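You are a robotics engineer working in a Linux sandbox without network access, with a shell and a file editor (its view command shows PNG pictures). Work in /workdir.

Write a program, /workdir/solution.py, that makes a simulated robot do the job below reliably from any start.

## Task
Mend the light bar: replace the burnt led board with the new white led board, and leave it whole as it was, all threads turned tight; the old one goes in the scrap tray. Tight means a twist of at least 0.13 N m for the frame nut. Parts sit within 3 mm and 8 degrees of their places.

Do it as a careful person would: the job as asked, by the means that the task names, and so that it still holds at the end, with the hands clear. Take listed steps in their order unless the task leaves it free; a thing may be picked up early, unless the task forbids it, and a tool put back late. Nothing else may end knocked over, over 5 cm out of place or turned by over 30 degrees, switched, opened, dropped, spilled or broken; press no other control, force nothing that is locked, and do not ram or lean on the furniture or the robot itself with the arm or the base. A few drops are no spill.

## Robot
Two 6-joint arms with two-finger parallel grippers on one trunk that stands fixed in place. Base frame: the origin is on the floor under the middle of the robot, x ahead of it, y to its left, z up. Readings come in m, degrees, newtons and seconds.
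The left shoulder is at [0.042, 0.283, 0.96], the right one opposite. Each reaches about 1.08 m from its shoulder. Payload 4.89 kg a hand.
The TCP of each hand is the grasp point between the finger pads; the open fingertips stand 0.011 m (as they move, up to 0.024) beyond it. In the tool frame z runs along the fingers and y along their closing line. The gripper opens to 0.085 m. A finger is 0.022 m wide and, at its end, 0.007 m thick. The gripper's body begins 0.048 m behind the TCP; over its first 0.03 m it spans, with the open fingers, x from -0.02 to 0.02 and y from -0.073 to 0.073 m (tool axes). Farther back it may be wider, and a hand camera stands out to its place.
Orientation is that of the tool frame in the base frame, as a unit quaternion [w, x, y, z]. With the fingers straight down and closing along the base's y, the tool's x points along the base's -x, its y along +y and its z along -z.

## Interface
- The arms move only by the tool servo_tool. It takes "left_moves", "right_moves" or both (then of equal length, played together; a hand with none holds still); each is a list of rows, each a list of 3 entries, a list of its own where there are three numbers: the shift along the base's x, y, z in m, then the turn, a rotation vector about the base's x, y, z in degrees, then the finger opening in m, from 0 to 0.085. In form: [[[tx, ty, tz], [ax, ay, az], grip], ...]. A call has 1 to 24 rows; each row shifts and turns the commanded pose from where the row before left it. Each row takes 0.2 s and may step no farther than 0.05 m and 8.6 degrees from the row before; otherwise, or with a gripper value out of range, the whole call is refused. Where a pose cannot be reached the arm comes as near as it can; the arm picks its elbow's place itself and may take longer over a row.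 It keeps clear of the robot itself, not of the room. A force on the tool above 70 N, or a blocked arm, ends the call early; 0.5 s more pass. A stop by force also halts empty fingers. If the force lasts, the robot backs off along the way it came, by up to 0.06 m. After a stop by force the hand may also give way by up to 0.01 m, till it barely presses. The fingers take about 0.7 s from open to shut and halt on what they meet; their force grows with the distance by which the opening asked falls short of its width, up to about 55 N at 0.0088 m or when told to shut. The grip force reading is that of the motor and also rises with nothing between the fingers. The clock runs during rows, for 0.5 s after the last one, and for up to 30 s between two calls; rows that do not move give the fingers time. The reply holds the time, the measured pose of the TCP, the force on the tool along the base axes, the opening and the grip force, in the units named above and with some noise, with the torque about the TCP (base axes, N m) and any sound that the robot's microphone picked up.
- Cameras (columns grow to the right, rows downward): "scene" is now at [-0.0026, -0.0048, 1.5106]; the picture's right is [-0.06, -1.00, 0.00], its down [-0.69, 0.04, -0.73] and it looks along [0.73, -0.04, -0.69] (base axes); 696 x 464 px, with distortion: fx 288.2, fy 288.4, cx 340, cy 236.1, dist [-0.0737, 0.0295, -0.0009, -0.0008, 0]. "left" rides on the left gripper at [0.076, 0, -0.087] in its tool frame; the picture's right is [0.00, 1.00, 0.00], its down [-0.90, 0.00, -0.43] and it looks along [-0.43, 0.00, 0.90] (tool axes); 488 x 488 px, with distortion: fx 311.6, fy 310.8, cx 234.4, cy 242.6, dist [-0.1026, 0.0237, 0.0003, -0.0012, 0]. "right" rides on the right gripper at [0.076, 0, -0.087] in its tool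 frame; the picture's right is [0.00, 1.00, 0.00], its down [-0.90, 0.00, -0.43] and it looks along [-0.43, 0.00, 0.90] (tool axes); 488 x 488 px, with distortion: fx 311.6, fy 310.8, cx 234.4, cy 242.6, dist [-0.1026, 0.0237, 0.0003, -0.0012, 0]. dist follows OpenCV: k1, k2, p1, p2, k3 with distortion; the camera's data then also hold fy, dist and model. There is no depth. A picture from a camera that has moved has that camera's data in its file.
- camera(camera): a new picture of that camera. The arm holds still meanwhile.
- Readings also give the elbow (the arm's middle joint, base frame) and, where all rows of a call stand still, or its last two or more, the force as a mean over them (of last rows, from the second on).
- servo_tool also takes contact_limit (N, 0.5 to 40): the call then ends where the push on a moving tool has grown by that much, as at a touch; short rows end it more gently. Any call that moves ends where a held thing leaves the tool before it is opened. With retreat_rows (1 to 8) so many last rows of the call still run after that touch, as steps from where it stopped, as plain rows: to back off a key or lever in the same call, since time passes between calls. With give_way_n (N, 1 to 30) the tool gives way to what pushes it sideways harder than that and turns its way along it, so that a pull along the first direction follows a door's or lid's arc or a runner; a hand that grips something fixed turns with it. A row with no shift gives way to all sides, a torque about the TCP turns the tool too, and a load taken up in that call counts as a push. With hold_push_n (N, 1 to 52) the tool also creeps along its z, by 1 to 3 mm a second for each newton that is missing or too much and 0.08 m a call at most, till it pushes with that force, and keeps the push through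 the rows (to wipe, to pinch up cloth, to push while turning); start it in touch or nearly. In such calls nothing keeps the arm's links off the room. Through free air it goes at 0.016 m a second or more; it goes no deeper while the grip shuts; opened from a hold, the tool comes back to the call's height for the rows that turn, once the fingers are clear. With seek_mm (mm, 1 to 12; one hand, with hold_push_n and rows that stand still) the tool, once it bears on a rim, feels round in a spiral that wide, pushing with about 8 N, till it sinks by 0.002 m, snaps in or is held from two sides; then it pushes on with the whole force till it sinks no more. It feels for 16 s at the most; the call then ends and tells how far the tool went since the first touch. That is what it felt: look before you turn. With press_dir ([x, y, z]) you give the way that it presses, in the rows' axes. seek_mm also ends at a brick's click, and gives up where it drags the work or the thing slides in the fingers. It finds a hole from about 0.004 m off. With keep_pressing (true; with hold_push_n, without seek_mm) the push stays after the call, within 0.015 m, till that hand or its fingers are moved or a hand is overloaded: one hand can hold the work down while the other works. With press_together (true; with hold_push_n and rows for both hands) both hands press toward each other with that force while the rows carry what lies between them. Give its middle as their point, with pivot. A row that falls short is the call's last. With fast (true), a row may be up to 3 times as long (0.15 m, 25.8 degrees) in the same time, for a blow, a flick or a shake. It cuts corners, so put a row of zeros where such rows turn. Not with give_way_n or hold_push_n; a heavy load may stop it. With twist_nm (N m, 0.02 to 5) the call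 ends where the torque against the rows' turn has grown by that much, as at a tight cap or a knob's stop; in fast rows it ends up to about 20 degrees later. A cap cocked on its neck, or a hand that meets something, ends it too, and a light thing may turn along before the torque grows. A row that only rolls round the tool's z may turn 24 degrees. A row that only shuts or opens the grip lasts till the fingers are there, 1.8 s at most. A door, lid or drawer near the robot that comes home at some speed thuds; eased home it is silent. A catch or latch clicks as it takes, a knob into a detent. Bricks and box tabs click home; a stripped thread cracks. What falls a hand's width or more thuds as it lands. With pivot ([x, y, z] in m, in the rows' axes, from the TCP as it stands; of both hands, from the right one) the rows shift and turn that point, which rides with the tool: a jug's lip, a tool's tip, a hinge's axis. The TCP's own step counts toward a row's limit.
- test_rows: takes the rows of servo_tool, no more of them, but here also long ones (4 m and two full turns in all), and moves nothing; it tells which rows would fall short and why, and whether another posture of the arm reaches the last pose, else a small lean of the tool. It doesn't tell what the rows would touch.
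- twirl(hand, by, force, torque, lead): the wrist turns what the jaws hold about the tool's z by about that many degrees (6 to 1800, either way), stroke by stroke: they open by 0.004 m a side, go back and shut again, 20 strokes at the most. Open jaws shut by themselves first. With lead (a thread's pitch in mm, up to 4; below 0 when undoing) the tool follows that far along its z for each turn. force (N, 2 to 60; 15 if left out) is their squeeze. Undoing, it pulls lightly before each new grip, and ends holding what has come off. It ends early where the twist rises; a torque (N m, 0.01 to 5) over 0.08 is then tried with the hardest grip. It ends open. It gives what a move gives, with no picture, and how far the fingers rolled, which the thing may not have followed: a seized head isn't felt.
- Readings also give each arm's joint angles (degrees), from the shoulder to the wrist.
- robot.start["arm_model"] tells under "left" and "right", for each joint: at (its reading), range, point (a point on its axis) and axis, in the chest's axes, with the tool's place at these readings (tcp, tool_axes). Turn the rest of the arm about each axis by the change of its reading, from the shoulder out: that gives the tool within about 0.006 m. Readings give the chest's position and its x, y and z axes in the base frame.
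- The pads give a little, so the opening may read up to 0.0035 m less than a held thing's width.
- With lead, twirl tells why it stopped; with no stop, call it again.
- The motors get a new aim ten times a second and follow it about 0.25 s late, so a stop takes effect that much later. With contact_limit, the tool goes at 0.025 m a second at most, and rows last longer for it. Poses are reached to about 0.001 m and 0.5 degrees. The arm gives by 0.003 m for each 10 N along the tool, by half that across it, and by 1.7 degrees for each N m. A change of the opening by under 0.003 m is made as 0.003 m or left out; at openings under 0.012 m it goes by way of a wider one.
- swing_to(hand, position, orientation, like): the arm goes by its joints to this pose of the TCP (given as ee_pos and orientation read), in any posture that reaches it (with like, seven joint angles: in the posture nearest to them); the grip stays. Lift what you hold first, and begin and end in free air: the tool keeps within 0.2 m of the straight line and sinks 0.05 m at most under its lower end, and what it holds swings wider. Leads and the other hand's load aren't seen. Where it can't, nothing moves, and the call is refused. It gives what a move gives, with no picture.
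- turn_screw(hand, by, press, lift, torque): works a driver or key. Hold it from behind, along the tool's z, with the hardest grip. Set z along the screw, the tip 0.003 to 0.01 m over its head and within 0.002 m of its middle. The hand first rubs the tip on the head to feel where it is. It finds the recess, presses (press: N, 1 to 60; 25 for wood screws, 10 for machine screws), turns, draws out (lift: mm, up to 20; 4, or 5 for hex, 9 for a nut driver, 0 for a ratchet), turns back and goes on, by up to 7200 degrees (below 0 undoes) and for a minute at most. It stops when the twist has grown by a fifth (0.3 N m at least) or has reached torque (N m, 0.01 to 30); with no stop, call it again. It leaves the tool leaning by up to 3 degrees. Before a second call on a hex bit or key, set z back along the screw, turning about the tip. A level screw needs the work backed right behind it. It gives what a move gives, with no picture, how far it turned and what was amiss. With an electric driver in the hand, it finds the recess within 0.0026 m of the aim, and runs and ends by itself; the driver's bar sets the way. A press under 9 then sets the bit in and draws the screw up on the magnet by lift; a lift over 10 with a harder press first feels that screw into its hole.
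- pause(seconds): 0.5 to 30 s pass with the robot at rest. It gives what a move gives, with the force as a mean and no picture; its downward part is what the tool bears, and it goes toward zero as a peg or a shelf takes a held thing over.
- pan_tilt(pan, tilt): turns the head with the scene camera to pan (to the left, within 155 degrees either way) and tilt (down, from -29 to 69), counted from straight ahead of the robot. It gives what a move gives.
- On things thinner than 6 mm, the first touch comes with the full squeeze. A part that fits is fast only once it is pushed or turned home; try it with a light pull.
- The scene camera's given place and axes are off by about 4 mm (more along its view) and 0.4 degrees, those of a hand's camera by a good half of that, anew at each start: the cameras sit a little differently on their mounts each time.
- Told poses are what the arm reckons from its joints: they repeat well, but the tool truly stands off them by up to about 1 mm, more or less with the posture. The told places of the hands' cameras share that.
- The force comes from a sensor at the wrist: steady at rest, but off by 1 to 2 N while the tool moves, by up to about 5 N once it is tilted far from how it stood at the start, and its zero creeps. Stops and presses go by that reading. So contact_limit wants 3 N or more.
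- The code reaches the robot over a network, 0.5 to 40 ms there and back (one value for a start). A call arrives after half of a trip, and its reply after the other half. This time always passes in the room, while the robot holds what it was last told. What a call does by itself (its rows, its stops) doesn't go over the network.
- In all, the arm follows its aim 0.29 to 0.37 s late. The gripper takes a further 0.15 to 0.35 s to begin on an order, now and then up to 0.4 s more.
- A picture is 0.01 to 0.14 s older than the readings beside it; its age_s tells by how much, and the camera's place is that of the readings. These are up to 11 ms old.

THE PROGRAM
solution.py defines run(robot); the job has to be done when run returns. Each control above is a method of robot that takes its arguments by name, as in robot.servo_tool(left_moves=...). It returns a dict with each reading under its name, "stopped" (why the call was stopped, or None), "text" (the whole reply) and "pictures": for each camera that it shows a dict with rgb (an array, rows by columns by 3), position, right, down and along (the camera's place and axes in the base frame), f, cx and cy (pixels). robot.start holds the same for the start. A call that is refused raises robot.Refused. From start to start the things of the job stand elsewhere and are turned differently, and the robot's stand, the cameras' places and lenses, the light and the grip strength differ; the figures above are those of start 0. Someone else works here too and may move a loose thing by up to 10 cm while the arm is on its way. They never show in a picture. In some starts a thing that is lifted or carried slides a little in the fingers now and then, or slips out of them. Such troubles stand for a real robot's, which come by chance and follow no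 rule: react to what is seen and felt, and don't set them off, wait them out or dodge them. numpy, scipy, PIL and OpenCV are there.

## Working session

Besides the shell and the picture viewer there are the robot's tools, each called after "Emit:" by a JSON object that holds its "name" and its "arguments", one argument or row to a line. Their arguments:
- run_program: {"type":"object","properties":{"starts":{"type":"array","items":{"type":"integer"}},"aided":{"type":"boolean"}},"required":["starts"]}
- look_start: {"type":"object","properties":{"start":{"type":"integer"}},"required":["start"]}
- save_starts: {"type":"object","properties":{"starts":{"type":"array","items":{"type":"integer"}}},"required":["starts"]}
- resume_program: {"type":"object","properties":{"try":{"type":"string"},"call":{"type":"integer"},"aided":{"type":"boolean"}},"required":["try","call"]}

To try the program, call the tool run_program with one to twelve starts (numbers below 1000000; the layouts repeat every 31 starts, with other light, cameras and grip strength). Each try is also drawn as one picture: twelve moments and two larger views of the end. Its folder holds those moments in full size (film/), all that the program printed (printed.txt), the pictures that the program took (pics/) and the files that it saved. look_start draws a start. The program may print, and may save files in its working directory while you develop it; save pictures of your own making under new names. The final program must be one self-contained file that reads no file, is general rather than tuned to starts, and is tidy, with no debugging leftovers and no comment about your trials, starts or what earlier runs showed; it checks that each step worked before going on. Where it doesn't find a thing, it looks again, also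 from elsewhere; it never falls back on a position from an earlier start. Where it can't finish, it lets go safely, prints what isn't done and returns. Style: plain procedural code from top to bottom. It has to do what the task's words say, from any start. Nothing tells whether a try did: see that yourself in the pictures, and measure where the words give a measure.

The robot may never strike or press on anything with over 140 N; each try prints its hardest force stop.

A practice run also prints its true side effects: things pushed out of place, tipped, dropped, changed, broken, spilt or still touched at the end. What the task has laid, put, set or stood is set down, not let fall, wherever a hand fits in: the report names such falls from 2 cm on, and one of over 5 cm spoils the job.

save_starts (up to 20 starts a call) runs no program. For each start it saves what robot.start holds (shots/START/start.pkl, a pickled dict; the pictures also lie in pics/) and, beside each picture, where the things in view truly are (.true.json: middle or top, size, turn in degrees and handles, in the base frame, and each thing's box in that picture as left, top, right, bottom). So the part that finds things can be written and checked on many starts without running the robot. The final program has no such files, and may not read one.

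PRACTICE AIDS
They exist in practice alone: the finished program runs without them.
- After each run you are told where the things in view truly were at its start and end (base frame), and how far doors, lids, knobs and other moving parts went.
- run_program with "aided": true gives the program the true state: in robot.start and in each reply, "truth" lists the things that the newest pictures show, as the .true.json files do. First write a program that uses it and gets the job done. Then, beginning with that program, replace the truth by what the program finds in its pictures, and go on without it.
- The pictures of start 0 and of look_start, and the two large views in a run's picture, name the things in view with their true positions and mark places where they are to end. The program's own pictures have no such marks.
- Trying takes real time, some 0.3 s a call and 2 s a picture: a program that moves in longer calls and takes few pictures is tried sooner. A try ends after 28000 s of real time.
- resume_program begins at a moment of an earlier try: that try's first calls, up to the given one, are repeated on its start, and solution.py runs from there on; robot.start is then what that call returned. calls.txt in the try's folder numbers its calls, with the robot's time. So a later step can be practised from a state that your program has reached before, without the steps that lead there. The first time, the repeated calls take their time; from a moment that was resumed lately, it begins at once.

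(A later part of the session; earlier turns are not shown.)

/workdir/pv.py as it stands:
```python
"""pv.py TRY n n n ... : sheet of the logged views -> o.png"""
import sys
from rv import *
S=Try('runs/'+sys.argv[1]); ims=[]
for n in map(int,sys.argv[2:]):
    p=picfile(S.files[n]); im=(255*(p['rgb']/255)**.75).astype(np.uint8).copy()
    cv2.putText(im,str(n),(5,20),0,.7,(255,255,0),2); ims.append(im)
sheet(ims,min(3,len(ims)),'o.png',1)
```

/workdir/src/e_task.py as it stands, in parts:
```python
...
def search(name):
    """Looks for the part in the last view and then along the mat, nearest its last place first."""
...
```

```bash
cd /workdir && for s in 3 8 13; do echo == $s; grep -v '      \. ' runs/020_start$s/log.txt | sed -n '/NOTE dropped/,$p' | cut -c1-170 | head -32; done
```

```text
== 3
#82 258.6 NOTE dropped 0
#82 258.6 LOST left nut
#86 263.1    nut fits [1.00 0.87 0.38 0.23 0.37 0.54 0.57 0.46 0.29 0.31]
#86 263.1 sight left nut 1.00 0.99 1.00 [0.8507 0.2493 0.7582 h-12.3 t0.0] err [-0.28 0.28 -1.33] dyaw 37.7 tilt 0
#86 263.1 free left nut [0.8522 0.2762 0.7584 h89.9 t0.0] 241.82
#86 263.1 free left nut [0.8522 0.3192 0.7584 h89.9 t0.0] 0.45
#86 263.1 grasp left nut left 0.00 61.55 64.35
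#89 266.1    nut fits [1.00 0.72 0.27 0.16 0.28 0.42 0.50 0.42 0.22 0.20]
#89 266.1 sight left nut 1.00 0.99 1.00 [0.8515 0.2492 0.7581 h-12.2 t0.0] err [0.47 0.17 -1.38] dyaw 37.8 tilt 0
#95 276.3 sight left nut 1.00 0.99 0.92 [0.8509 0.2494 0.8051 h-12.2 t1.7] err [0.25 0.36 -1.43] dyaw 37.8 tilt 0
#95 276.3    slid [-0.46 -0.02 0.46 0.00 1.75 -0.00]
#98 281.1 sight left nut 1.00 0.99 0.93 [0.8525 0.3190 0.8034 h-7.1 t0.0] err [0.51 -0.04 -2.12] dyaw 37.9 tilt 2
#98 281.1    slid [0.23 -0.11 -0.60 0.02 0.09 -0.00]
#101 286.8 lowered -0.29 [-0.51 -0.21 0.30 -0.03 -0.00 -0.14]
#105 291.1    nut fits [1.00 0.70 0.33 0.19 0.24 0.41 0.49 0.33 0.17 0.20]
#105 291.1 sight left nut 1.00 0.99 1.00 [0.8523 0.3188 0.7579 h-7.1 t0.0] err [0.33 -0.17 -1.63] dyaw 36.9 tilt 0
#105 291.1 NOTE recovered 0 [0.8523 0.3188 0.7579 h-7.1 t0.0] err [0.33 -0.17 -1.63] dyaw 36.9 tilt 0
#105 291.1 grasp left nut left 0.00 64.32 39.16
#108 293.8    nut fits [0.98 0.72 0.40 0.17 0.28 0.38 0.51 0.33 0.21 0.22]
#108 293.8 sight left nut 0.98 0.99 1.00 [0.8525 0.3188 0.7577 h-7.3 t0.0] err [0.46 -0.17 -1.78] dyaw 36.7 tilt 0
#114 303.6 sight left nut 1.00 0.99 0.93 [0.8530 0.3189 0.8041 h-7.1 t1.8] err [0.32 -0.09 -2.39] dyaw 36.9 tilt 0
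#114 303.6    slid [0.98 -0.03 -0.10 0.00 1.68 -0.00]
#117 306.9 sight left nut 0.94 0.99 0.93 [0.8692 0.2904 0.8043 h-8.9 t0.4] err [0.30 0.33 -2.23] dyaw 37.1 tilt 2
#117 306.9    slid [-0.05 0.03 0.21 -0.01 0.45 0.00]
#119 309.9 NOTE dropped 1
#119 309.9 LOST left nut
#123 314.2    nut fits [0.09 0.10 0.00 0.05 0.11 0.11 0.00 0.05 0.11 0.05]
#123 314.2 sight left nut 0.09 0.13 1.00 [0.8679 0.2856 0.7593 h-9.2 t0.0] err [0.93 17.62 -0.25] dyaw -22.2 tilt 90
#123 314.2 search left nut
#123 314.2    nut fits [0.42 0.50 0.21 0.32 0.32 0.36 0.22 0.26 0.34 0.21]
#123 314.2 sight left nut 0.50 0.95 1.00 [0.8698 0.2638 0.7794 h180.0 t180.0] err [2.82 -4.16 -1.09] dyaw -13.0 tilt 90
#123 314.2    nut fits [0.13 0.14 0.11 0.24 0.23 0.23 0.19 0.10 0.14 0.07]
== 8
#83 255.9 NOTE dropped 0
#83 255.9 LOST left nut
#87 260.2    nut fits [0.03 0.06 0.00 0.00 0.05 0.03 0.08 0.03 0.05 0.00]
#87 260.2 sight left nut 0.03 0.26 1.00 [0.8065 0.0368 0.7594 h-28.1 t0.0] err [-16.45 -5.23 -0.06] dyaw 26.9 tilt 90
#87 260.2 search left nut
#87 260.2    nut fits [0.38 0.32 0.31 0.68 0.24 0.34 0.37 0.47 0.18 0.24]
#87 260.2 sight left nut 0.68 0.99 1.00 [0.8150 0.0339 0.7667 h44.6 t77.0] err [-0.35 -1.31 -0.90] dyaw -80.4 tilt 90
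#87 260.2 free left nut [0.8024 0.0754 0.7583 h90.3 t0.0] 23.25
#87 260.2 NOTE stand up left nut
#90 265.0 free frame [0.7746 0.2292 0.7583 h90.3 t0.0] 1.10
#93 272.0    nut fits [0.79 0.38 0.33 0.52 0.22 0.18 0.22 0.31 0.31 0.20]
#93 272.0 sight left nut 0.79 0.95 1.00 [0.8138 0.0354 0.7674 h52.0 t84.7] err [-0.85 -0.30 -1.68] dyaw -73.0 tilt 90
#96 275.1    nut fits [0.77 0.35 0.41 0.38 0.28 0.18 0.24 0.28 0.14 0.18]
#96 275.1 sight left nut 0.77 0.91 1.00 [0.8140 0.0355 0.7684 h75.3 t88.2] err [-0.52 -0.37 -1.26] dyaw -49.7 tilt 90
#102 282.6    nut fits [0.72 0.37 0.28 0.22 0.06 0.23 0.23 0.19 0.16 0.18]
#102 282.6 sight left nut 0.72 0.85 1.00 [0.8142 0.0366 0.7683 h71.9 t88.0] err [-0.17 0.60 -1.33] dyaw -53.1 tilt 90
#105 287.9 LOST left nut
#109 292.6    nut fits [0.13 0.32 0.30 0.22 0.72 0.17 0.23 0.27 0.18 0.16]
#109 292.6 sight left nut 0.72 0.87 1.00 [0.8134 0.0352 0.7665 h51.3 t86.4] err [-1.28 0.56 -2.81] dyaw -75.7 tilt 90
#112 295.7    nut fits [0.70 0.33 0.29 0.22 0.17 0.26 0.22 0.26 0.17 0.11]
#112 295.7 sight left nut 0.70 0.87 1.00 [0.8135 0.0351 0.7674 h60.4 t87.9] err [-1.13 0.46 -2.21] dyaw -66.6 tilt 90
#115 300.7 LOST left nut
#119 304.9    nut fits [0.67 0.20 0.17 0.31 0.80 0.41 0.15 0.15 0.19 0.24]
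#119 304.9 sight left nut 0.80 0.89 1.00 [0.8150 0.0305 0.7653 h26.5 t87.5] err [-1.80 0.61 -4.21] dyaw 55.5 tilt 90
#122 310.7    nut fits [1.00 0.41 0.46 0.23 0.34 0.33 0.20 0.31 0.15 0.09]
#122 310.7 sight left nut 1.00 0.99 1.00 [0.8173 0.0289 0.7678 h23.7 t87.8] err [0.21 -0.83 -1.78] dyaw 52.7 tilt 90
#128 318.9    nut fits [1.00 0.45 0.51 0.29 0.34 0.27 0.18 0.38 0.31 0.12]
#128 318.9 sight left nut 1.00 0.99 1.00 [0.8167 0.0293 0.7690 h13.5 t88.4] err [-0.28 -0.46 -0.74] dyaw 42.5 tilt 90
#134 327.7    nut fits [0.98 0.26 0.30 0.08 0.30 0.21 0.26 0.29 0.17 0.10]
#134 327.7 sight left nut 0.98 1.00 1.00 [0.8174 0.0294 0.7692 h21.1 t88.0] err [0.26 -0.26 -0.39] dyaw 50.1 tilt 90
#140 334.3    nut fits [0.98 0.19 0.24 0.08 0.29 0.32 0.23 0.30 0.12 0.16]
#140 334.3 sight left nut 0.98 1.00 1.00 [0.8174 0.0296 0.7691 h23.2 t87.8] err [0.28 -0.12 -0.47] dyaw 52.2 tilt 90
== 13
#82 244.2 NOTE dropped 0
#82 244.2 LOST left nut
#86 248.2    nut fits [0.12 0.13 0.05 0.16 0.00 0.11 0.08 0.14 0.00 0.07]
#86 248.2 sight left nut 0.12 0.38 1.00 [0.8533 0.2038 0.7594 h-15.1 t0.0] err [-9.68 8.83 0.89] dyaw 59.9 tilt 71
#86 248.2 search left nut
#86 248.2    nut fits [0.58 0.52 0.22 0.16 0.38 0.25 0.25 0.24 0.22 0.15]
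#86 248.2 sight left nut 0.58 0.89 1.00 [0.8609 0.1950 0.7591 h-0.0 t0.0] err [-2.11 -0.01 0.56] dyaw 75.0 tilt 71
#86 248.2 free left nut [0.8528 0.2253 0.7591 h90.2 t0.0] 112.67
#86 248.2 free left nut [0.8529 0.1823 0.7591 h90.2 t0.0] 381.16
#86 248.2 free left nut [0.8526 0.2683 0.7591 h90.2 t0.0] 0.46
#86 248.2 grasp left nut left 0.00 54.85 62.07
#89 251.4    nut fits [0.44 0.42 0.17 0.23 0.38 0.24 0.22 0.22 0.13 0.13]
#89 251.4 sight left nut 0.44 0.88 1.00 [0.8612 0.1950 0.7590 h-15.7 t0.0] err [-1.77 -0.04 0.45] dyaw 59.3 tilt 71
#89 251.4 search left nut
#89 251.4    nut fits [0.42 0.26 0.26 0.23 0.22 0.26 0.29 0.23 0.09 0.98]
#89 251.4 sight left nut 0.98 0.99 1.00 [0.8537 0.1999 0.7680 h-41.3 t68.2] err [-0.94 -0.05 2.92] dyaw 33.7 tilt 71
#89 251.4 NOTE stand up left nut
#92 255.6 free frame [0.8252 0.3792 0.7591 h90.2 t0.0] 1.12
#95 260.3    nut fits [0.92 0.39 0.32 0.22 0.27 0.12 0.30 0.30 0.24 0.12]
#95 260.3 sight left nut 0.92 0.99 1.00 [0.8536 0.2001 0.7681 h-41.0 t67.7] err [-0.94 0.23 3.07] dyaw 34.0 tilt 71
#101 269.8 sight left nut 0.80 0.97 0.82 [0.8528 0.2005 0.8103 h-40.6 t66.3] err [-0.83 0.70 3.50] dyaw 34.4 tilt 71
#101 269.8    slid [-0.10 -0.06 -0.53 0.02 -1.18 0.00]
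#104 279.2 sight left nut 0.85 0.95 0.79 [0.8329 0.3928 0.8104 h-129.4 t67.0] err [0.07 1.41 3.52] dyaw 37.6 tilt 72
#104 279.2    slid [-0.12 -0.06 -0.11 0.02 -1.35 0.00]
#108 285.0 lowered 4.17 [0.17 -0.30 -4.16 0.07 -0.27 -0.38]
#112 289.1    nut fits [0.98 0.35 0.35 0.26 0.34 0.28 0.18 0.10 0.21 0.24]
#112 289.1 sight left nut 0.98 0.99 1.00 [0.8324 0.3929 0.7683 h-131.4 t70.6] err [0.46 1.32 2.83] dyaw 33.6 tilt 71
#116 297.0    nut fits [1.00 0.44 0.80 0.22 0.42 0.32 0.26 0.35 0.43 0.33]
#116 297.0 sight left nut 1.00 0.99 1.00 [0.8327 0.3921 0.7664 h-131.5 t70.8] err [0.74 0.56 0.83] dyaw 33.5 tilt 71
#122 305.8 sight left nut 1.00 0.99 0.78 [0.8336 0.3924 0.8096 h-131.8 t70.3] err [0.61 0.89 0.12] dyaw 32.2 tilt 71
#122 305.8    slid [0.79 0.06 -0.74 -0.07 -0.06 -0.00]
#125 310.1 sight left nut 1.00 0.99 0.89 [0.8238 0.3819 0.8048 h-54.1 t0.8] err [0.63 -0.08 -0.68] dyaw 13.9 tilt 0
```

```bash
cd /workdir && python3 pv.py 020_start3 123 129 135
```

```text
(no output)
```

View /workdir/o.png

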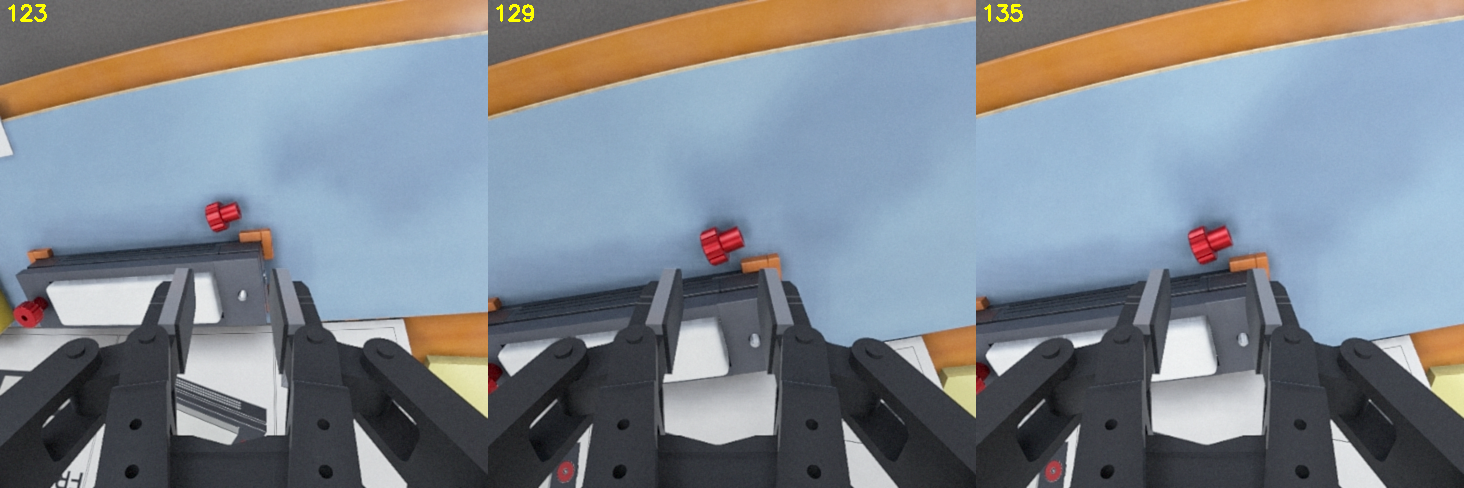

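```bash
cd /workdir && python3 pv.py 020_start8 87 93 102 109 122 134; grep -v '      \. ' runs/020_start13/log.txt | sed -n '/NOTE dropped/,$p' | cut -c1-170 | grep -v 'nut fits' | sed -n '24,70p'; sed -n '/^#96 /,/^#140 /p' runs/020_start8/log.txt | grep '      \. ' | cut -c1-200
```

```text
#122 305.8    slid [0.79 0.06 -0.74 -0.07 -0.06 -0.00]
#125 310.1 sight left nut 1.00 0.99 0.89 [0.8238 0.3819 0.8048 h-54.1 t0.8] err [0.63 -0.08 -0.68] dyaw 13.9 tilt 0
#125 310.1    slid [0.28 0.05 -0.19 -0.05 -0.42 -0.00]
#128 315.4 lowered -0.00 [0.21 -0.41 0.36 -0.08 0.04 0.34]
#132 319.2 sight left nut 0.86 0.99 1.00 [0.8235 0.3819 0.7587 h-54.2 t0.0] err [0.48 -0.10 -0.76] dyaw 13.8 tilt 0
#132 319.2 grasp left nut left 0.00 72.95 62.07
#135 325.3 sight left nut 1.00 0.99 1.00 [0.8241 0.3817 0.7587 h-2.9 t0.0] err [1.08 -0.32 -0.83] dyaw 65.1 tilt 0
#141 334.0 sight left nut 1.00 0.99 0.94 [0.8232 0.3812 0.8057 h-2.9 t1.5] err [0.51 0.22 -0.82] dyaw 65.1 tilt 0
#141 334.0    slid [0.07 -0.11 0.37 0.02 1.12 0.00]
#144 340.5 sight left nut 0.97 0.99 0.93 [0.8516 0.2681 0.8051 h-10.8 t0.4] err [0.71 0.12 -1.35] dyaw 65.2 tilt 1
#144 340.5    slid [-0.42 -0.03 0.15 0.01 0.43 0.00]
#147 345.8 lowered -0.10 [0.08 -0.31 0.10 0.09 0.38 -0.07]
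#151 349.8 sight left nut 1.00 0.99 1.00 [0.8523 0.2681 0.7589 h-10.8 t0.0] err [0.30 0.08 -0.59] dyaw 65.2 tilt 0
#151 349.8 NOTE recovered 0 [0.8523 0.2681 0.7589 h-10.8 t0.0] err [0.30 0.08 -0.59] dyaw 65.2 tilt 0
#151 349.8 grasp left nut left 0.00 62.15 34.52
#154 352.3 sight left nut 0.95 0.99 1.00 [0.8521 0.2680 0.7588 h-10.9 t0.0] err [0.05 0.02 -0.66] dyaw 65.1 tilt 0
#160 361.6 sight left nut 1.00 0.99 0.93 [0.8517 0.2682 0.8062 h-10.8 t1.4] err [0.99 0.18 -1.31] dyaw 65.2 tilt 0
#160 361.6    slid [-0.00 -0.10 0.47 0.03 1.53 0.00]
#163 367.1 sight left nut 0.97 0.99 0.93 [0.8706 0.1780 0.8053 h-16.7 t0.1] err [0.60 -0.02 -0.17] dyaw 65.3 tilt 1
#163 367.1    slid [-0.21 0.06 0.23 -0.01 0.03 -0.00]
#165 369.6 NOTE dropped 1
#165 369.6 LOST left nut
#169 373.7 sight left nut 0.00 0.00 1.00 [0.8708 0.1809 0.7596 h-16.7 t0.0] err [-5.25 -34.13 -2.95] dyaw -87.7 tilt 159
#169 373.7 search left nut
#169 373.7 sight left nut 0.83 0.99 1.00 [0.8806 0.2159 0.7799 h-180.0 t180.0] err [4.62 0.92 -3.58] dyaw -71.0 tilt 159
#169 373.7 free left nut [0.8528 0.2253 0.7591 h90.2 t0.0] 103.04
#169 373.7 free left nut [0.8529 0.1823 0.7591 h90.2 t0.0] 21.11
#169 373.7 NOTE stand up left nut
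#172 378.4 free frame [0.8252 0.3792 0.7591 h90.2 t0.0] 1.12
#175 383.3 sight left nut 0.62 0.89 1.00 [0.8795 0.2197 0.7802 h180.0 t180.0] err [3.47 4.72 -3.33] dyaw -71.0 tilt 159
#181 389.9 sight left nut 0.62 0.91 1.00 [0.8794 0.2194 0.7801 h180.0 t180.0] err [3.38 4.37 -3.39] dyaw -71.0 tilt 159
#187 398.4 sight left nut 0.57 0.97 1.00 [0.8756 0.2180 0.7597 h0.0 t0.0] err [-0.37 3.01 -2.78] dyaw -71.0 tilt 159
#187 398.4 grasp left nut left 0.00 52.20 56.09
#190 401.5 sight left nut 0.59 0.98 1.00 [0.8750 0.2170 0.7598 h-13.9 t0.0] err [-0.99 2.00 -2.71] dyaw -84.9 tilt 159
#193 406.2 LOST left nut
#197 410.4 sight left nut 0.97 0.99 1.00 [0.8732 0.2175 0.7797 h180.0 t180.0] err [1.24 -0.53 -0.78] dyaw -40.0 tilt 180
#197 410.4 free left nut [0.8528 0.2253 0.7591 h90.2 t0.0] 223.72
#197 410.4 free left nut [0.8529 0.1823 0.7591 h90.2 t0.0] 40.43
#197 410.4 NOTE stand up left nut
#200 414.1 free frame [0.8252 0.3792 0.7591 h90.2 t0.0] 1.12
#203 419.0 sight left nut 0.93 0.99 1.00 [0.8725 0.2191 0.7801 h180.0 t180.0] err [0.49 1.09 -0.38] dyaw -40.0 tilt 180
#209 425.4 sight left nut 0.98 0.98 1.00 [0.8725 0.2192 0.7802 h180.0 t180.0] err [0.47 1.15 -0.29] dyaw -40.0 tilt 180
#215 433.9 sight left nut 0.98 0.99 1.00 [0.8726 0.2172 0.7807 h-180.0 t180.0] err [0.56 -0.77 0.20] dyaw -40.0 tilt 180
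#221 440.2 sight left nut 0.95 0.99 1.00 [0.8722 0.2172 0.7809 h-180.0 t180.0] err [0.21 -0.78 0.42] dyaw -40.0 tilt 180
#227 448.8 sight left nut 0.90 0.99 1.00 [0.8725 0.2185 0.7810 h-180.0 t180.0] err [0.48 0.47 0.51] dyaw -40.0 tilt 180
#233 455.1 sight left nut 0.95 0.99 1.00 [0.8726 0.2188 0.7810 h-180.0 t180.0] err [0.60 0.83 0.51] dyaw -40.0 tilt 180
#239 463.7 sight left nut 0.98 0.99 1.00 [0.8724 0.2177 0.7813 h-180.0 t180.0] err [0.37 -0.29 0.84] dyaw -40.0 tilt 180
#97 276.5       . l 2  [828.20 45.60 818.70] e [-0.10 -0.20 -0.20] op 31.70 F [0.40 0.20 0.60] Tz 0.03 el 44.20  
#98 277.6       . l 8 {'contact_limit': 5} [828.30 45.60 816.70] e  op 31.70 F [0.40 -0.10 1.30] Tz 0.01 el 44.30 STOP stopped in row 3 (left hand): the force on the tool changed by as much as was ask
#99 279.3       . l 5  [828.00 45.50 846.80] e [-0.30 -0.10 0.10] op 31.70 F [0.40 0.00 -0.20] Tz -0.01 el 42.60  
#100 281.6       . l 15  [827.20 43.70 844.80] e [-0.10 -1.40 10.60] op 31.70 F [0.50 0.20 0.50] Tz 0.03 el 42.60  
#103 284.2       . l 2  [826.90 42.40 829.60] e [-0.80 -3.50 10.50] op 31.70 F [0.50 0.20 0.40] Tz 0.04 el 43.10  
#104 286.7       . l 8 {'contact_limit': 5} [827.00 42.70 799.20] e [-0.70 -3.20 10.10] op 31.70 F [0.40 0.00 0.60] Tz 0.02 el 44.60  
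#105 287.9       . l 1  [827.50 43.50 801.40] e [-0.20 -2.40 12.30] op 13.70 F [0.90 2.40 3.80] Tz 0.02 el 44.60  
#106 289.6       . l 1  [827.20 42.60 799.40] e [-0.50 -3.30 10.30] op 31.70 F [0.60 0.20 0.60] Tz 0.04 el 44.80  
#107 291.6       . l 6  [826.90 42.80 844.80] e [-0.80 -3.10 10.70] op 31.70 F [0.20 0.40 0.10] Tz 0.00 el 42.50  
#110 294.6       . l 5  [826.40 43.90 843.20] e [-0.10 -1.30 10.50] op 31.70 F [0.40 -0.10 0.40] Tz 0.05 el 43.40  
#113 297.1       . l 2  [826.70 43.80 828.80] e [-0.40 -1.60 10.70] op 31.70 F [0.30 0.60 0.70] Tz 0.03 el 43.10  
#114 299.4       . l 8 {'contact_limit': 5} [826.30 43.70 798.80] e [-0.80 -1.70 10.70] op 31.70 F [0.30 0.20 0.50] Tz 0.02 el 44.60  
#115 300.7       . l 1  [826.20 44.00 799.70] e [-0.90 -1.40 11.60] op 13.90 F [0.20 0.00 2.40] Tz 0.03 el 44.60  
#116 302.0       . l 1  [827.10 43.70 798.40] e [-0.00 -1.70 10.30] op 31.90 F [0.20 0.40 0.50] Tz 0.03 el 44.30  
#117 303.9       . l 6  [826.70 44.30 843.50] e [-0.40 -1.10 10.40] op 31.90 F [0.40 0.00 0.00] Tz 0.01 el 42.10  
#120 309.6       . l 19  [823.40 43.50 842.10] e [0.20 -1.30 10.80] op 31.90 F [0.60 -0.20 0.40] Tz 0.02 el 48.80  
#123 312.1       . l 2  [824.50 42.50 829.20] e [-0.50 -1.10 10.50] op 31.90 F [0.60 0.00 0.30] Tz 0.02 el 48.90  
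#124 313.7       . l 8 {'contact_limit': 5} [824.60 42.20 818.90] e  op 31.90 F [0.10 0.00 1.40] Tz 0.02 el 49.40 STOP stopped in row 5 (left hand): the force on the tool changed by as much as was ask
#125 315.4       . l 5  [824.60 42.80 848.80] e [0.00 0.60 -0.10] op 31.90 F [0.40 0.00 0.10] Tz -0.01 el 47.90  
#126 317.9       . l 9  [824.90 43.60 833.10] e [-0.10 0.10 -0.60] op 31.90 F [0.60 0.10 0.70] Tz 0.01 el 46.60  
#129 320.2       . l 2  [824.70 43.70 819.60] e [0.00 -0.30 0.00] op 31.90 F [0.10 -0.20 0.60] Tz 0.03 el 46.80  
#130 321.2       . l 8 {'contact_limit': 5} [824.90 43.70 819.30] e  op 31.90 F [0.10 0.00 1.00] Tz 0.02 el 46.90 STOP stopped in row 2 (left hand): the force on the tool changed by as much as was ask
#131 322.9       . l 5  [825.10 43.70 849.30] e [0.20 0.00 -0.00] op 31.90 F [0.10 -0.10 0.00] Tz 0.01 el 45.10  
#132 326.6       . l 15  [827.60 42.30 834.30] e [-0.10 0.20 -0.10] op 31.90 F [0.60 0.10 0.50] Tz 0.02 el 23.60  
#135 329.0       . l 2  [828.00 42.50 819.60] e [-0.10 0.20 -0.20] op 31.90 F [0.00 0.50 0.80] Tz 0.02 el 24.90  
#136 330.1       . l 8 {'contact_limit': 5} [828.30 42.40 817.50] e  op 31.90 F [0.00 0.00 1.50] Tz 0.02 el 25.10 STOP stopped in row 3 (left hand): the force on the tool changed by as much as was ask
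#137 331.8       . l 5  [828.20 42.40 847.20] e [-0.10 0.00 -0.30] op 31.90 F [0.30 0.10 0.50] Tz 0.00 el 21.80  
#138 333.3       . l 4  [828.30 42.70 834.80] e [0.10 0.30 -0.00] op 31.90 F [0.40 0.50 0.40] Tz 0.04 el 23.80  
```

View /workdir/o.png

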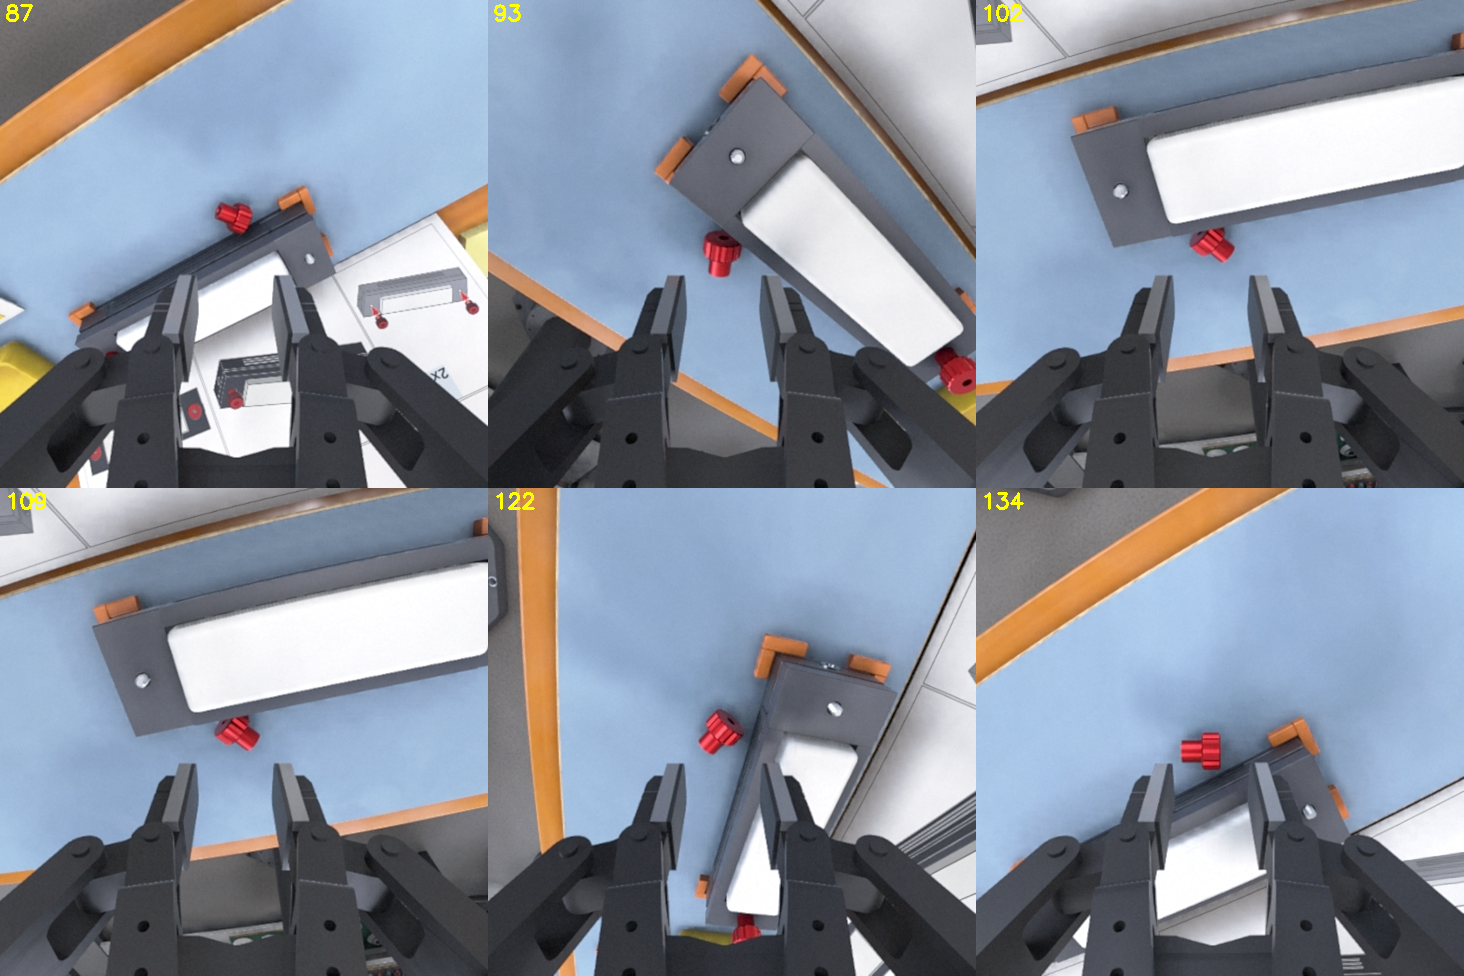

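```bash
cd /workdir && grep -n '^ *\(99\|100\|101\)[ :]' runs/020_start8/calls.txt | cut -c1-600; sed -n '/^#2[01][0-9] /p' runs/020_start13/log.txt | grep '      \. ' | cut -c1-200; for s in 3 6; do grep -n -B8 -A3 'LOST diffuser' runs/018_start$s/log.txt | cut -c1-190 | head -14; done
```

```text
99:99 279.3 s servo_tool
100:100 281.6 s servo_tool
101:101 282.6 s pause
#201 418.0       . l 12  [873.00 217.50 831.70] e [-0.20 0.00 -0.40] op 31.60 F [-0.60 0.10 -0.30] Tz 0.02 el 50.60  
#204 420.3       . l 2  [871.50 219.60 816.80] e [-1.00 0.50 -0.70] op 31.60 F [-0.90 0.10 0.50] Tz 0.01 el 51.90  
#205 421.3       . l 8 {'contact_limit': 5} [872.60 219.00 816.90] e  op 31.60 F [-1.70 0.30 1.80] Tz -0.02 el 51.60 STOP stopped in row 3 (left hand): the force on the tool changed by as much as was 
#206 422.9       . l 5  [872.30 219.20 846.70] e [-0.30 0.20 -0.20] op 31.60 F [0.00 0.20 -0.90] Tz -0.02 el 50.20  
#207 424.4       . l 4  [872.20 219.00 832.00] e [-0.30 -0.10 -0.50] op 31.60 F [-0.30 0.40 -0.20] Tz 0.01 el 51.80  
#210 426.6       . l 2  [872.30 218.90 817.70] e [-0.20 -0.30 0.10] op 31.60 F [0.00 0.40 -0.10] Tz 0.01 el 52.50  
#211 427.6       . l 8 {'contact_limit': 5} [872.50 218.90 816.80] e  op 31.60 F [-0.10 0.10 0.60] Tz -0.01 el 52.50 STOP stopped in row 2 (left hand): the force on the tool changed by as much as was 
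#212 429.2       . l 5  [872.10 219.10 846.80] e [-0.40 0.20 -0.00] op 31.60 F [-0.40 -0.20 -0.40] Tz -0.02 el 51.10  
#213 432.9       . l 15  [872.10 219.10 832.10] e [-0.40 -0.10 -0.50] op 31.60 F [0.20 0.20 -0.60] Tz 0.02 el 52.00  
#216 435.1       . l 2  [872.30 217.30 817.60] e [-0.30 0.10 -0.50] op 31.60 F [-0.30 0.10 0.10] Tz 0.01 el 52.40  
#217 436.1       . l 8 {'contact_limit': 5} [872.30 217.10 816.20] e  op 31.60 F [-0.80 0.10 0.60] Tz 0.00 el 52.50 STOP stopped in row 2 (left hand): the force on the tool changed by as much as was a
#218 437.8       . l 5  [872.30 217.50 846.50] e [0.00 0.40 0.30] op 31.60 F [-0.50 -0.40 -0.60] Tz -0.01 el 51.10  
#219 439.2       . l 4  [871.90 217.20 833.30] e [-0.70 0.00 0.20] op 31.60 F [-0.40 -0.10 -0.10] Tz -0.01 el 51.80  
133-#149 496.1 free diffuser [0.9204 0.4301 0.7583 h89.9 t0.0] 1.00
134-#149 496.1 grasp diffuser left 0.00 33.56 45.51
135-#150 500.3       . l 15  [919.80 202.70 852.00] e [-0.20 0.60 -0.30] op 55.90 F [0.60 -0.20 0.30] Tz 0.01 el 30.60  
136-#152 501.4 sight diffuser 0.95 0.98 1.00 [0.9198 0.1903 0.7787 h90.1 t0.0] err [-0.22 0.28 -1.26] dyaw 0.1 tilt 0
137-#153 502.7       . l 2  [919.60 202.80 833.00] e [-0.20 0.50 0.20] op 55.90 F [0.70 0.40 0.30] Tz 0.04 el 32.30  
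138-#154 504.8       . l 7 {'contact_limit': 5} [919.20 202.70 807.70] e [-0.60 0.40 -0.10] op 55.90 F [0.70 0.20 0.40] Tz 0.03 el 34.00  
139-#155 507.0       . l 1  [919.20 202.70 807.90] e [-0.60 0.40 0.10] op 38.00 F [0.60 0.50 0.30] Tz 0.02 el 34.10  
140-#156 509.6       . l 7 {'contact_limit': 8} [919.40 202.70 835.50] e  op 28.10 F [0.30 0.10 0.10] Tz 0.01 el 32.40 STOP stopped in row 7 (left hand): the held thing left the tool; the co
141:#156 509.6 LOST diffuser
142-#157 510.7       . l 1  [919.40 202.70 835.70] e [0.00 0.00 0.20] op 56.80 F [0.40 0.20 0.00] Tz 0.01 el 32.40  
143-#158 512.6       . l 6  [919.50 202.60 880.40] e [0.10 -0.10 -0.10] op 56.80 F [0.50 0.00 0.00] Tz 0.02 el 28.20  
144-#159 516.9       . l 15  [786.00 430.60 978.10] e [0.60 0.40 -0.20] op 85.10 F [0.60 -0.20 -0.40] Tz 0.02 el 70.80  
206-#212 583.3       . l 17  [869.60 101.40 842.40] e [-0.00 -0.00 -1.20] op 56.40 F [0.30 0.20 -0.60] Tz 0.00 el 39.30  
207-#214 584.3 measure bar 0.78 0.88 [0.8690 0.0890 0.7593 h89.9 t0.0] err [0.02 -1.06 -0.66] dyaw -0.1 tilt 0
208-#215 587.1       . l 10  [869.20 341.70 833.10] e [-0.40 0.50 -0.80] op 56.40 F [0.30 0.10 -0.30] Tz 0.02 el 59.00  
209-#217 588.1 sight diffuser 1.00 0.99 1.00 [0.8696 0.3293 0.7597 h90.2 t0.0] err [0.63 0.31 -0.26] dyaw 0.2 tilt 0
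210-#218 589.4       . l 2  [869.80 341.60 813.30] e [0.20 0.30 -0.50] op 56.40 F [0.00 -0.20 0.20] Tz 0.02 el 59.70  
211-#219 591.5       . l 7 {'contact_limit': 5} [869.80 341.80 787.60] e [0.20 0.50 -1.20] op 56.40 F [0.10 0.10 -0.10] Tz 0.01 el 60.60  
212-#220 593.6       . l 1  [869.70 341.80 787.70] e [0.10 0.50 -1.10] op 38.10 F [-0.40 0.40 0.50] Tz -0.07 el 60.60  
213-#221 595.9       . l 12 {'contact_limit': 8} [869.70 341.80 824.40] e  op 33.30 F [0.10 0.20 -0.90] Tz 0.00 el 59.40 STOP stopped in row 10 (left hand): the held thing left the tool; the
214:#221 595.9 LOST diffuser
215-#222 597.4       . l 1  [869.80 341.90 824.40] e [0.10 0.10 0.00] op 56.10 F [0.00 0.30 -0.70] Tz -0.01 el 59.40  
216-#223 599.2       . l 6  [869.40 342.00 869.40] e [-0.30 0.20 0.00] op 56.10 F [0.30 0.30 -0.50] Tz 0.00 el 57.10  
217-#223 599.2 grasp diffuser left 0.00 59.47 41.29
```

```bash
cd /workdir && sed -n '/^#12[3-9] /p;/^#13[0-9] /p;/^#14[0-2] /p' runs/020_start1/log.txt | cut -c1-250; cat runs/020_start1/printed.txt | head; python3 pv.py 020_start1 $(grep -o '^#1[23][0-9] .* sight' runs/020_start1/log.txt | cut -d' ' -f1 | tr -d '#' | uniq | tail -3)
```

```text
#123 323.5       . l 8 {'contact_limit': 5} [702.10 167.30 796.60] e [0.70 -0.50 -0.20] op 32.40 F [0.00 -0.20 -0.20] Tz 0.01 el 89.20  
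#124 325.0       . l 1  [702.00 167.60 797.40] e [0.60 -0.20 0.60] op 17.10 F [-0.10 -0.50 1.00] Tz 0.00 el 89.20  
#124 325.0 LOST left nut
#125 326.3       . l 1  [702.30 167.50 796.40] e [0.90 -0.30 -0.40] op 32.40 F [0.10 0.20 0.00] Tz -0.01 el 89.20  
#126 328.1       . l 6  [701.80 167.70 841.40] e [0.40 -0.10 -0.40] op 32.40 F [-0.10 -0.30 -0.40] Tz -0.01 el 87.70  
#128 329.1    nut fits [0.63 0.30 0.38 0.15 0.31 0.42 0.43 0.24 0.17 0.37]
#128 329.1 sight left nut 0.63 0.96 1.00 [0.7024 0.1671 0.7582 h-21.4 t0.0] err [0.37 -0.87 -1.26] dyaw 89.6 tilt 90
#128 329.1 grasp left nut left 0.00 89.18 70.84
#129 330.6       . l 3  [702.90 166.60 840.20] e [0.50 -0.50 0.10] op 32.40 F [0.20 0.30 -0.10] Tz -0.01 el 87.50  
#131 331.7    nut fits [0.68 0.42 0.39 0.17 0.28 0.43 0.41 0.28 0.12 0.39]
#131 331.7 sight left nut 0.68 0.96 1.00 [0.7026 0.1670 0.7580 h-21.5 t0.0] err [0.63 -0.96 -1.49] dyaw 89.5 tilt 90
#132 333.0       . l 2  [702.70 166.50 824.80] e [0.10 -0.50 -0.10] op 32.40 F [0.00 -0.10 0.20] Tz 0.01 el 88.10  
#133 335.2       . l 8 {'contact_limit': 5} [703.20 166.50 794.70] e [0.60 -0.50 -0.20] op 32.40 F [-0.10 -0.10 -0.40] Tz 0.00 el 89.00  
#134 336.7       . l 1  [703.20 166.40 796.10] e [0.60 -0.60 1.20] op 18.00 F [-0.90 -1.00 3.10] Tz -0.01 el 89.00  
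#135 337.7       . l 12 {'contact_limit': 8} [703.50 167.20 801.20] e  op 12.90 F [-1.20 2.90 7.70] Tz 0.01 el 88.90 STOP stopped in row 3 (left hand): the force on the tool passed its limit at 70 N (the readings are from after the  
#135 337.7 LOST left nut
#136 339.6       . l 1  [703.50 167.30 801.40] e [0.00 0.10 0.20] op 32.40 F [-0.20 0.10 0.10] Tz 0.00 el 88.80  
#137 341.5       . l 6  [703.00 166.30 843.10] e [-0.50 -0.90 -3.10] op 32.40 F [-0.10 -0.10 -0.20] Tz -0.02 el 87.40  
#139 342.5    nut fits [0.67 0.45 0.38 0.13 0.24 0.45 0.43 0.38 0.10 0.47]
#139 342.5 sight left nut 0.67 0.96 1.00 [0.7021 0.1689 0.7580 h-21.3 t0.0] err [1.13 -1.13 -1.49] dyaw -89.3 tilt 90
#139 342.5 ===== screw_on left nut
#139 342.5 grasp left nut left 0.00 89.36 70.84
#140 344.0       . l 3  [701.50 168.20 837.30] e [-0.60 -0.70 -2.60] op 32.40 F [-0.20 -0.30 -0.10] Tz 0.01 el 88.10  
#142 345.0    nut fits [0.70 0.41 0.37 0.20 0.28 0.43 0.47 0.32 0.17 0.40]
#142 345.0 sight left nut 0.70 0.96 1.00 [0.7021 0.1690 0.7578 h-21.4 t0.0] err [1.14 -1.01 -1.70] dyaw -89.4 tilt 90
The light bar is mended.
```

View /workdir/o.png

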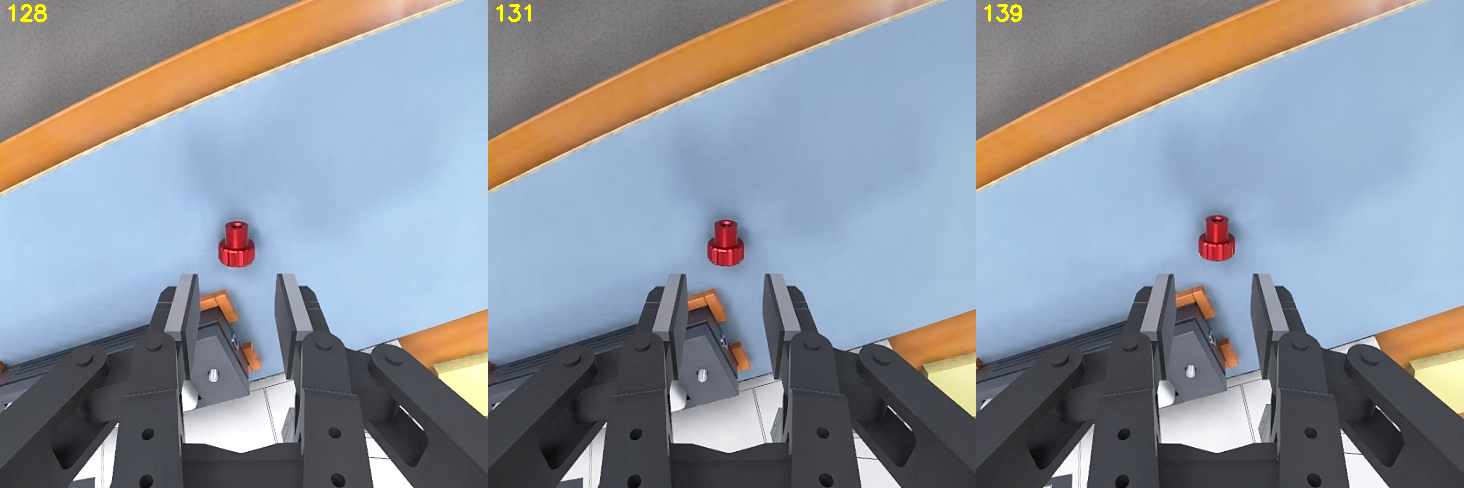

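```bash
cd /workdir && cat > t12.py <<'EOF'
import glob,re,numpy as np
R=[]
for f in glob.glob('runs/018_start*/log.txt')+glob.glob('runs/020_start*/log.txt'):
    for l in open(f):
        m=re.search(r' e \[(.*?)\] op (\S+) F \[(.*?)\]',l)
        if m: R.append((np.linalg.norm([float(x) for x in m.group(1).split()]),np.linalg.norm([float(x) for x in m.group(3).split()]),f[5:16],l[:130].strip()))
e=np.array([r[0] for r in R]);F=np.array([r[1] for r in R])
print(len(e),np.percentile(e,[50,90,99,99.9]))
for lo,hi in((0,2),(2,4),(4,8),(8,99)):
    m=(F>=lo)&(F<hi)&np.array(['018' in r[2] for r in R]); print(lo,hi,m.sum(),np.percentile(e[m],[50,99,100]) if m.any() else '')
seen={}
for r in R:
    if r[0]>2.0:
        seen[r[2]]=seen.get(r[2],0)+1
        if seen[r[2]]<3: print(r[2],' '.join(r[3].split()))
print(seen)
EOF
python3 t12.py
```

```text
4177 [ 0.54772256  0.98488578  4.0594441  10.87696476]
0 2 2822 [0.51961524 1.30303398 8.21035931]
2 4 394 [0.78740079 2.1642984  2.40208243]
4 8 127 [1.40712473 4.17548214 4.64865572]
8 99 25 [4.94267134 9.61347184 9.83310734]
018_start3/ #398 1039.5 . l 2 {'contact_limit': 8} [922.90 277.70 839.50] e [0.10 -0.20 -2.50] op 21.20 F [0.40 -0.10 -4.80] Tz 0.01 el
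018_start3/ #399 1040.5 . l 1 [924.20 276.40 840.10] e [0.30 -0.10 -2.10] op 21.20 F [0.30 -0.20 -5.10] Tz 0.02 el 36.90
018_start2/ #376 951.5 . l 2 {'contact_limit': 8} [823.00 127.00 840.00] e [-0.30 0.10 -2.00] op 21.10 F [0.60 -0.50 -3.30] Tz 0.07 el 5
018_start2/ #408 1010.1 . l 17 {'twist_nm': 0.22} [827.40 132.00 834.60] e [1.20 2.90 1.00] op 20.40 F [2.90 8.20 1.50] Tz 0.41 el 57.10
018_start21 #244 632.2 . l 15 [820.50 57.30 836.10] e [-0.20 6.80 7.10] op 56.40 F [-8.70 20.70 13.50] Tz 0.46 el 50.20
018_start21 #247 634.2 . l 1 [821.40 56.20 836.70] e [1.00 6.70 5.80] op 56.40 F [-4.80 19.10 10.50] Tz 0.57 el 47.30
018_start24 #454 1127.2 . l 24 {'twist_nm': 0.08} [772.20 223.40 838.10] e [0.10 -0.40 2.10] op 14.80 F [-0.70 1.30 5.00] Tz 0.05 el 77.
018_start24 #455 1135.0 . l 24 {'twist_nm': 0.08} [772.10 223.80 838.10] e [-0.00 -0.00 2.30] op 14.80 F [-0.60 0.10 4.60] Tz 0.05 el 77
018_start0/ #433 1224.8 . l 24 {'twist_nm': 0.08} [824.30 172.00 841.50] e [0.60 -1.70 2.40] op 15.00 F [0.80 -1.60 4.30] Tz 0.03 el 61.
018_start0/ #484 1296.2 . l 11 [824.80 172.80 837.80] e [1.20 -1.20 1.30] op 20.40 F [0.00 2.50 -2.40] Tz 0.17 el 61.90
018_start13 #352 915.2 . l 10 {'twist_nm': 0.22} [920.00 223.20 835.00] e [-0.90 -1.90 0.10] op 20.40 F [-3.60 -4.70 0.10] Tz 0.12 el 34
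018_start13 #357 920.9 . l 1 [920.20 223.10 835.00] e [-0.70 -2.00 0.10] op 29.10 F [-0.90 0.20 -0.30] Tz 0.00 el 34.10
018_start27 #358 955.7 . l 1 [875.60 130.40 832.90] e [0.60 1.60 1.20] op 28.90 F [1.70 0.00 3.50] Tz 0.02 el 42.50
018_start27 #363 966.1 . l 24 {'twist_nm': 0.22} [874.50 127.50 833.30] e [-0.40 -1.20 1.60] op 20.80 F [-1.00 -4.50 4.10] Tz 0.21 el 42
018_start8/ #378 977.5 . l 2 {'contact_limit': 8} [876.40 75.30 839.50] e [-0.30 -0.10 -2.00] op 20.90 F [1.10 0.10 -3.80] Tz -0.02 el 3
018_start8/ #512 1196.7 . l 24 {'twist_nm': 0.22} [877.90 78.20 837.70] e [1.00 2.30 0.50] op 20.90 F [0.80 4.60 2.00] Tz 0.28 el 33.00
018_start28 #525 1223.8 . l 24 {'twist_nm': 0.08} [839.50 228.00 845.80] e [1.00 -0.10 2.30] op 15.10 F [-1.90 1.50 5.10] Tz 0.00 el 60.
018_start14 #427 1110.5 . l 11 [826.00 171.80 838.00] e [-1.30 -2.60 -0.20] op 20.70 F [-2.60 -3.70 -2.40] Tz 0.25 el 60.70
018_start14 #429 1122.2 . l 24 {'twist_nm': 0.22} [827.80 172.60 838.60] e [0.60 -1.60 3.90] op 12.40 F [-0.40 -1.80 5.70] Tz 0.04 el 61
018_start20 #368 973.4 . l 11 [824.50 123.90 840.20] e [-1.60 -2.40 2.60] op 21.20 F [-4.90 -4.30 3.40] Tz 0.39 el 57.20
020_start8/ #100 281.6 . l 15 [827.20 43.70 844.80] e [-0.10 -1.40 10.60] op 31.70 F [0.50 0.20 0.50] Tz 0.03 el 42.60
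020_start8/ #103 284.2 . l 2 [826.90 42.40 829.60] e [-0.80 -3.50 10.50] op 31.70 F [0.50 0.20 0.40] Tz 0.04 el 43.10
020_start1/ #137 341.5 . l 6 [703.00 166.30 843.10] e [-0.50 -0.90 -3.10] op 32.40 F [-0.10 -0.10 -0.20] Tz -0.02 el 87.40
020_start1/ #140 344.0 . l 3 [701.50 168.20 837.30] e [-0.60 -0.70 -2.60] op 32.40 F [-0.20 -0.30 -0.10] Tz 0.01 el 88.10
020_start13 #182 391.1 . l 2 [878.80 220.20 819.50] e [-0.60 0.80 2.00] op 31.90 F [-2.00 0.20 5.10] Tz 0.00 el 50.70
{'018_start3/': 10, '018_start2/': 4, '018_start21': 14, '018_start24': 3, '018_start0/': 2, '018_start13': 24, '018_start27': 11, '018_start8/': 3, '018_start28': 1, '018_start14': 15, '018_start20': 1, '020_start8/': 14, '020_start1/': 8, '020_start13': 1}
```

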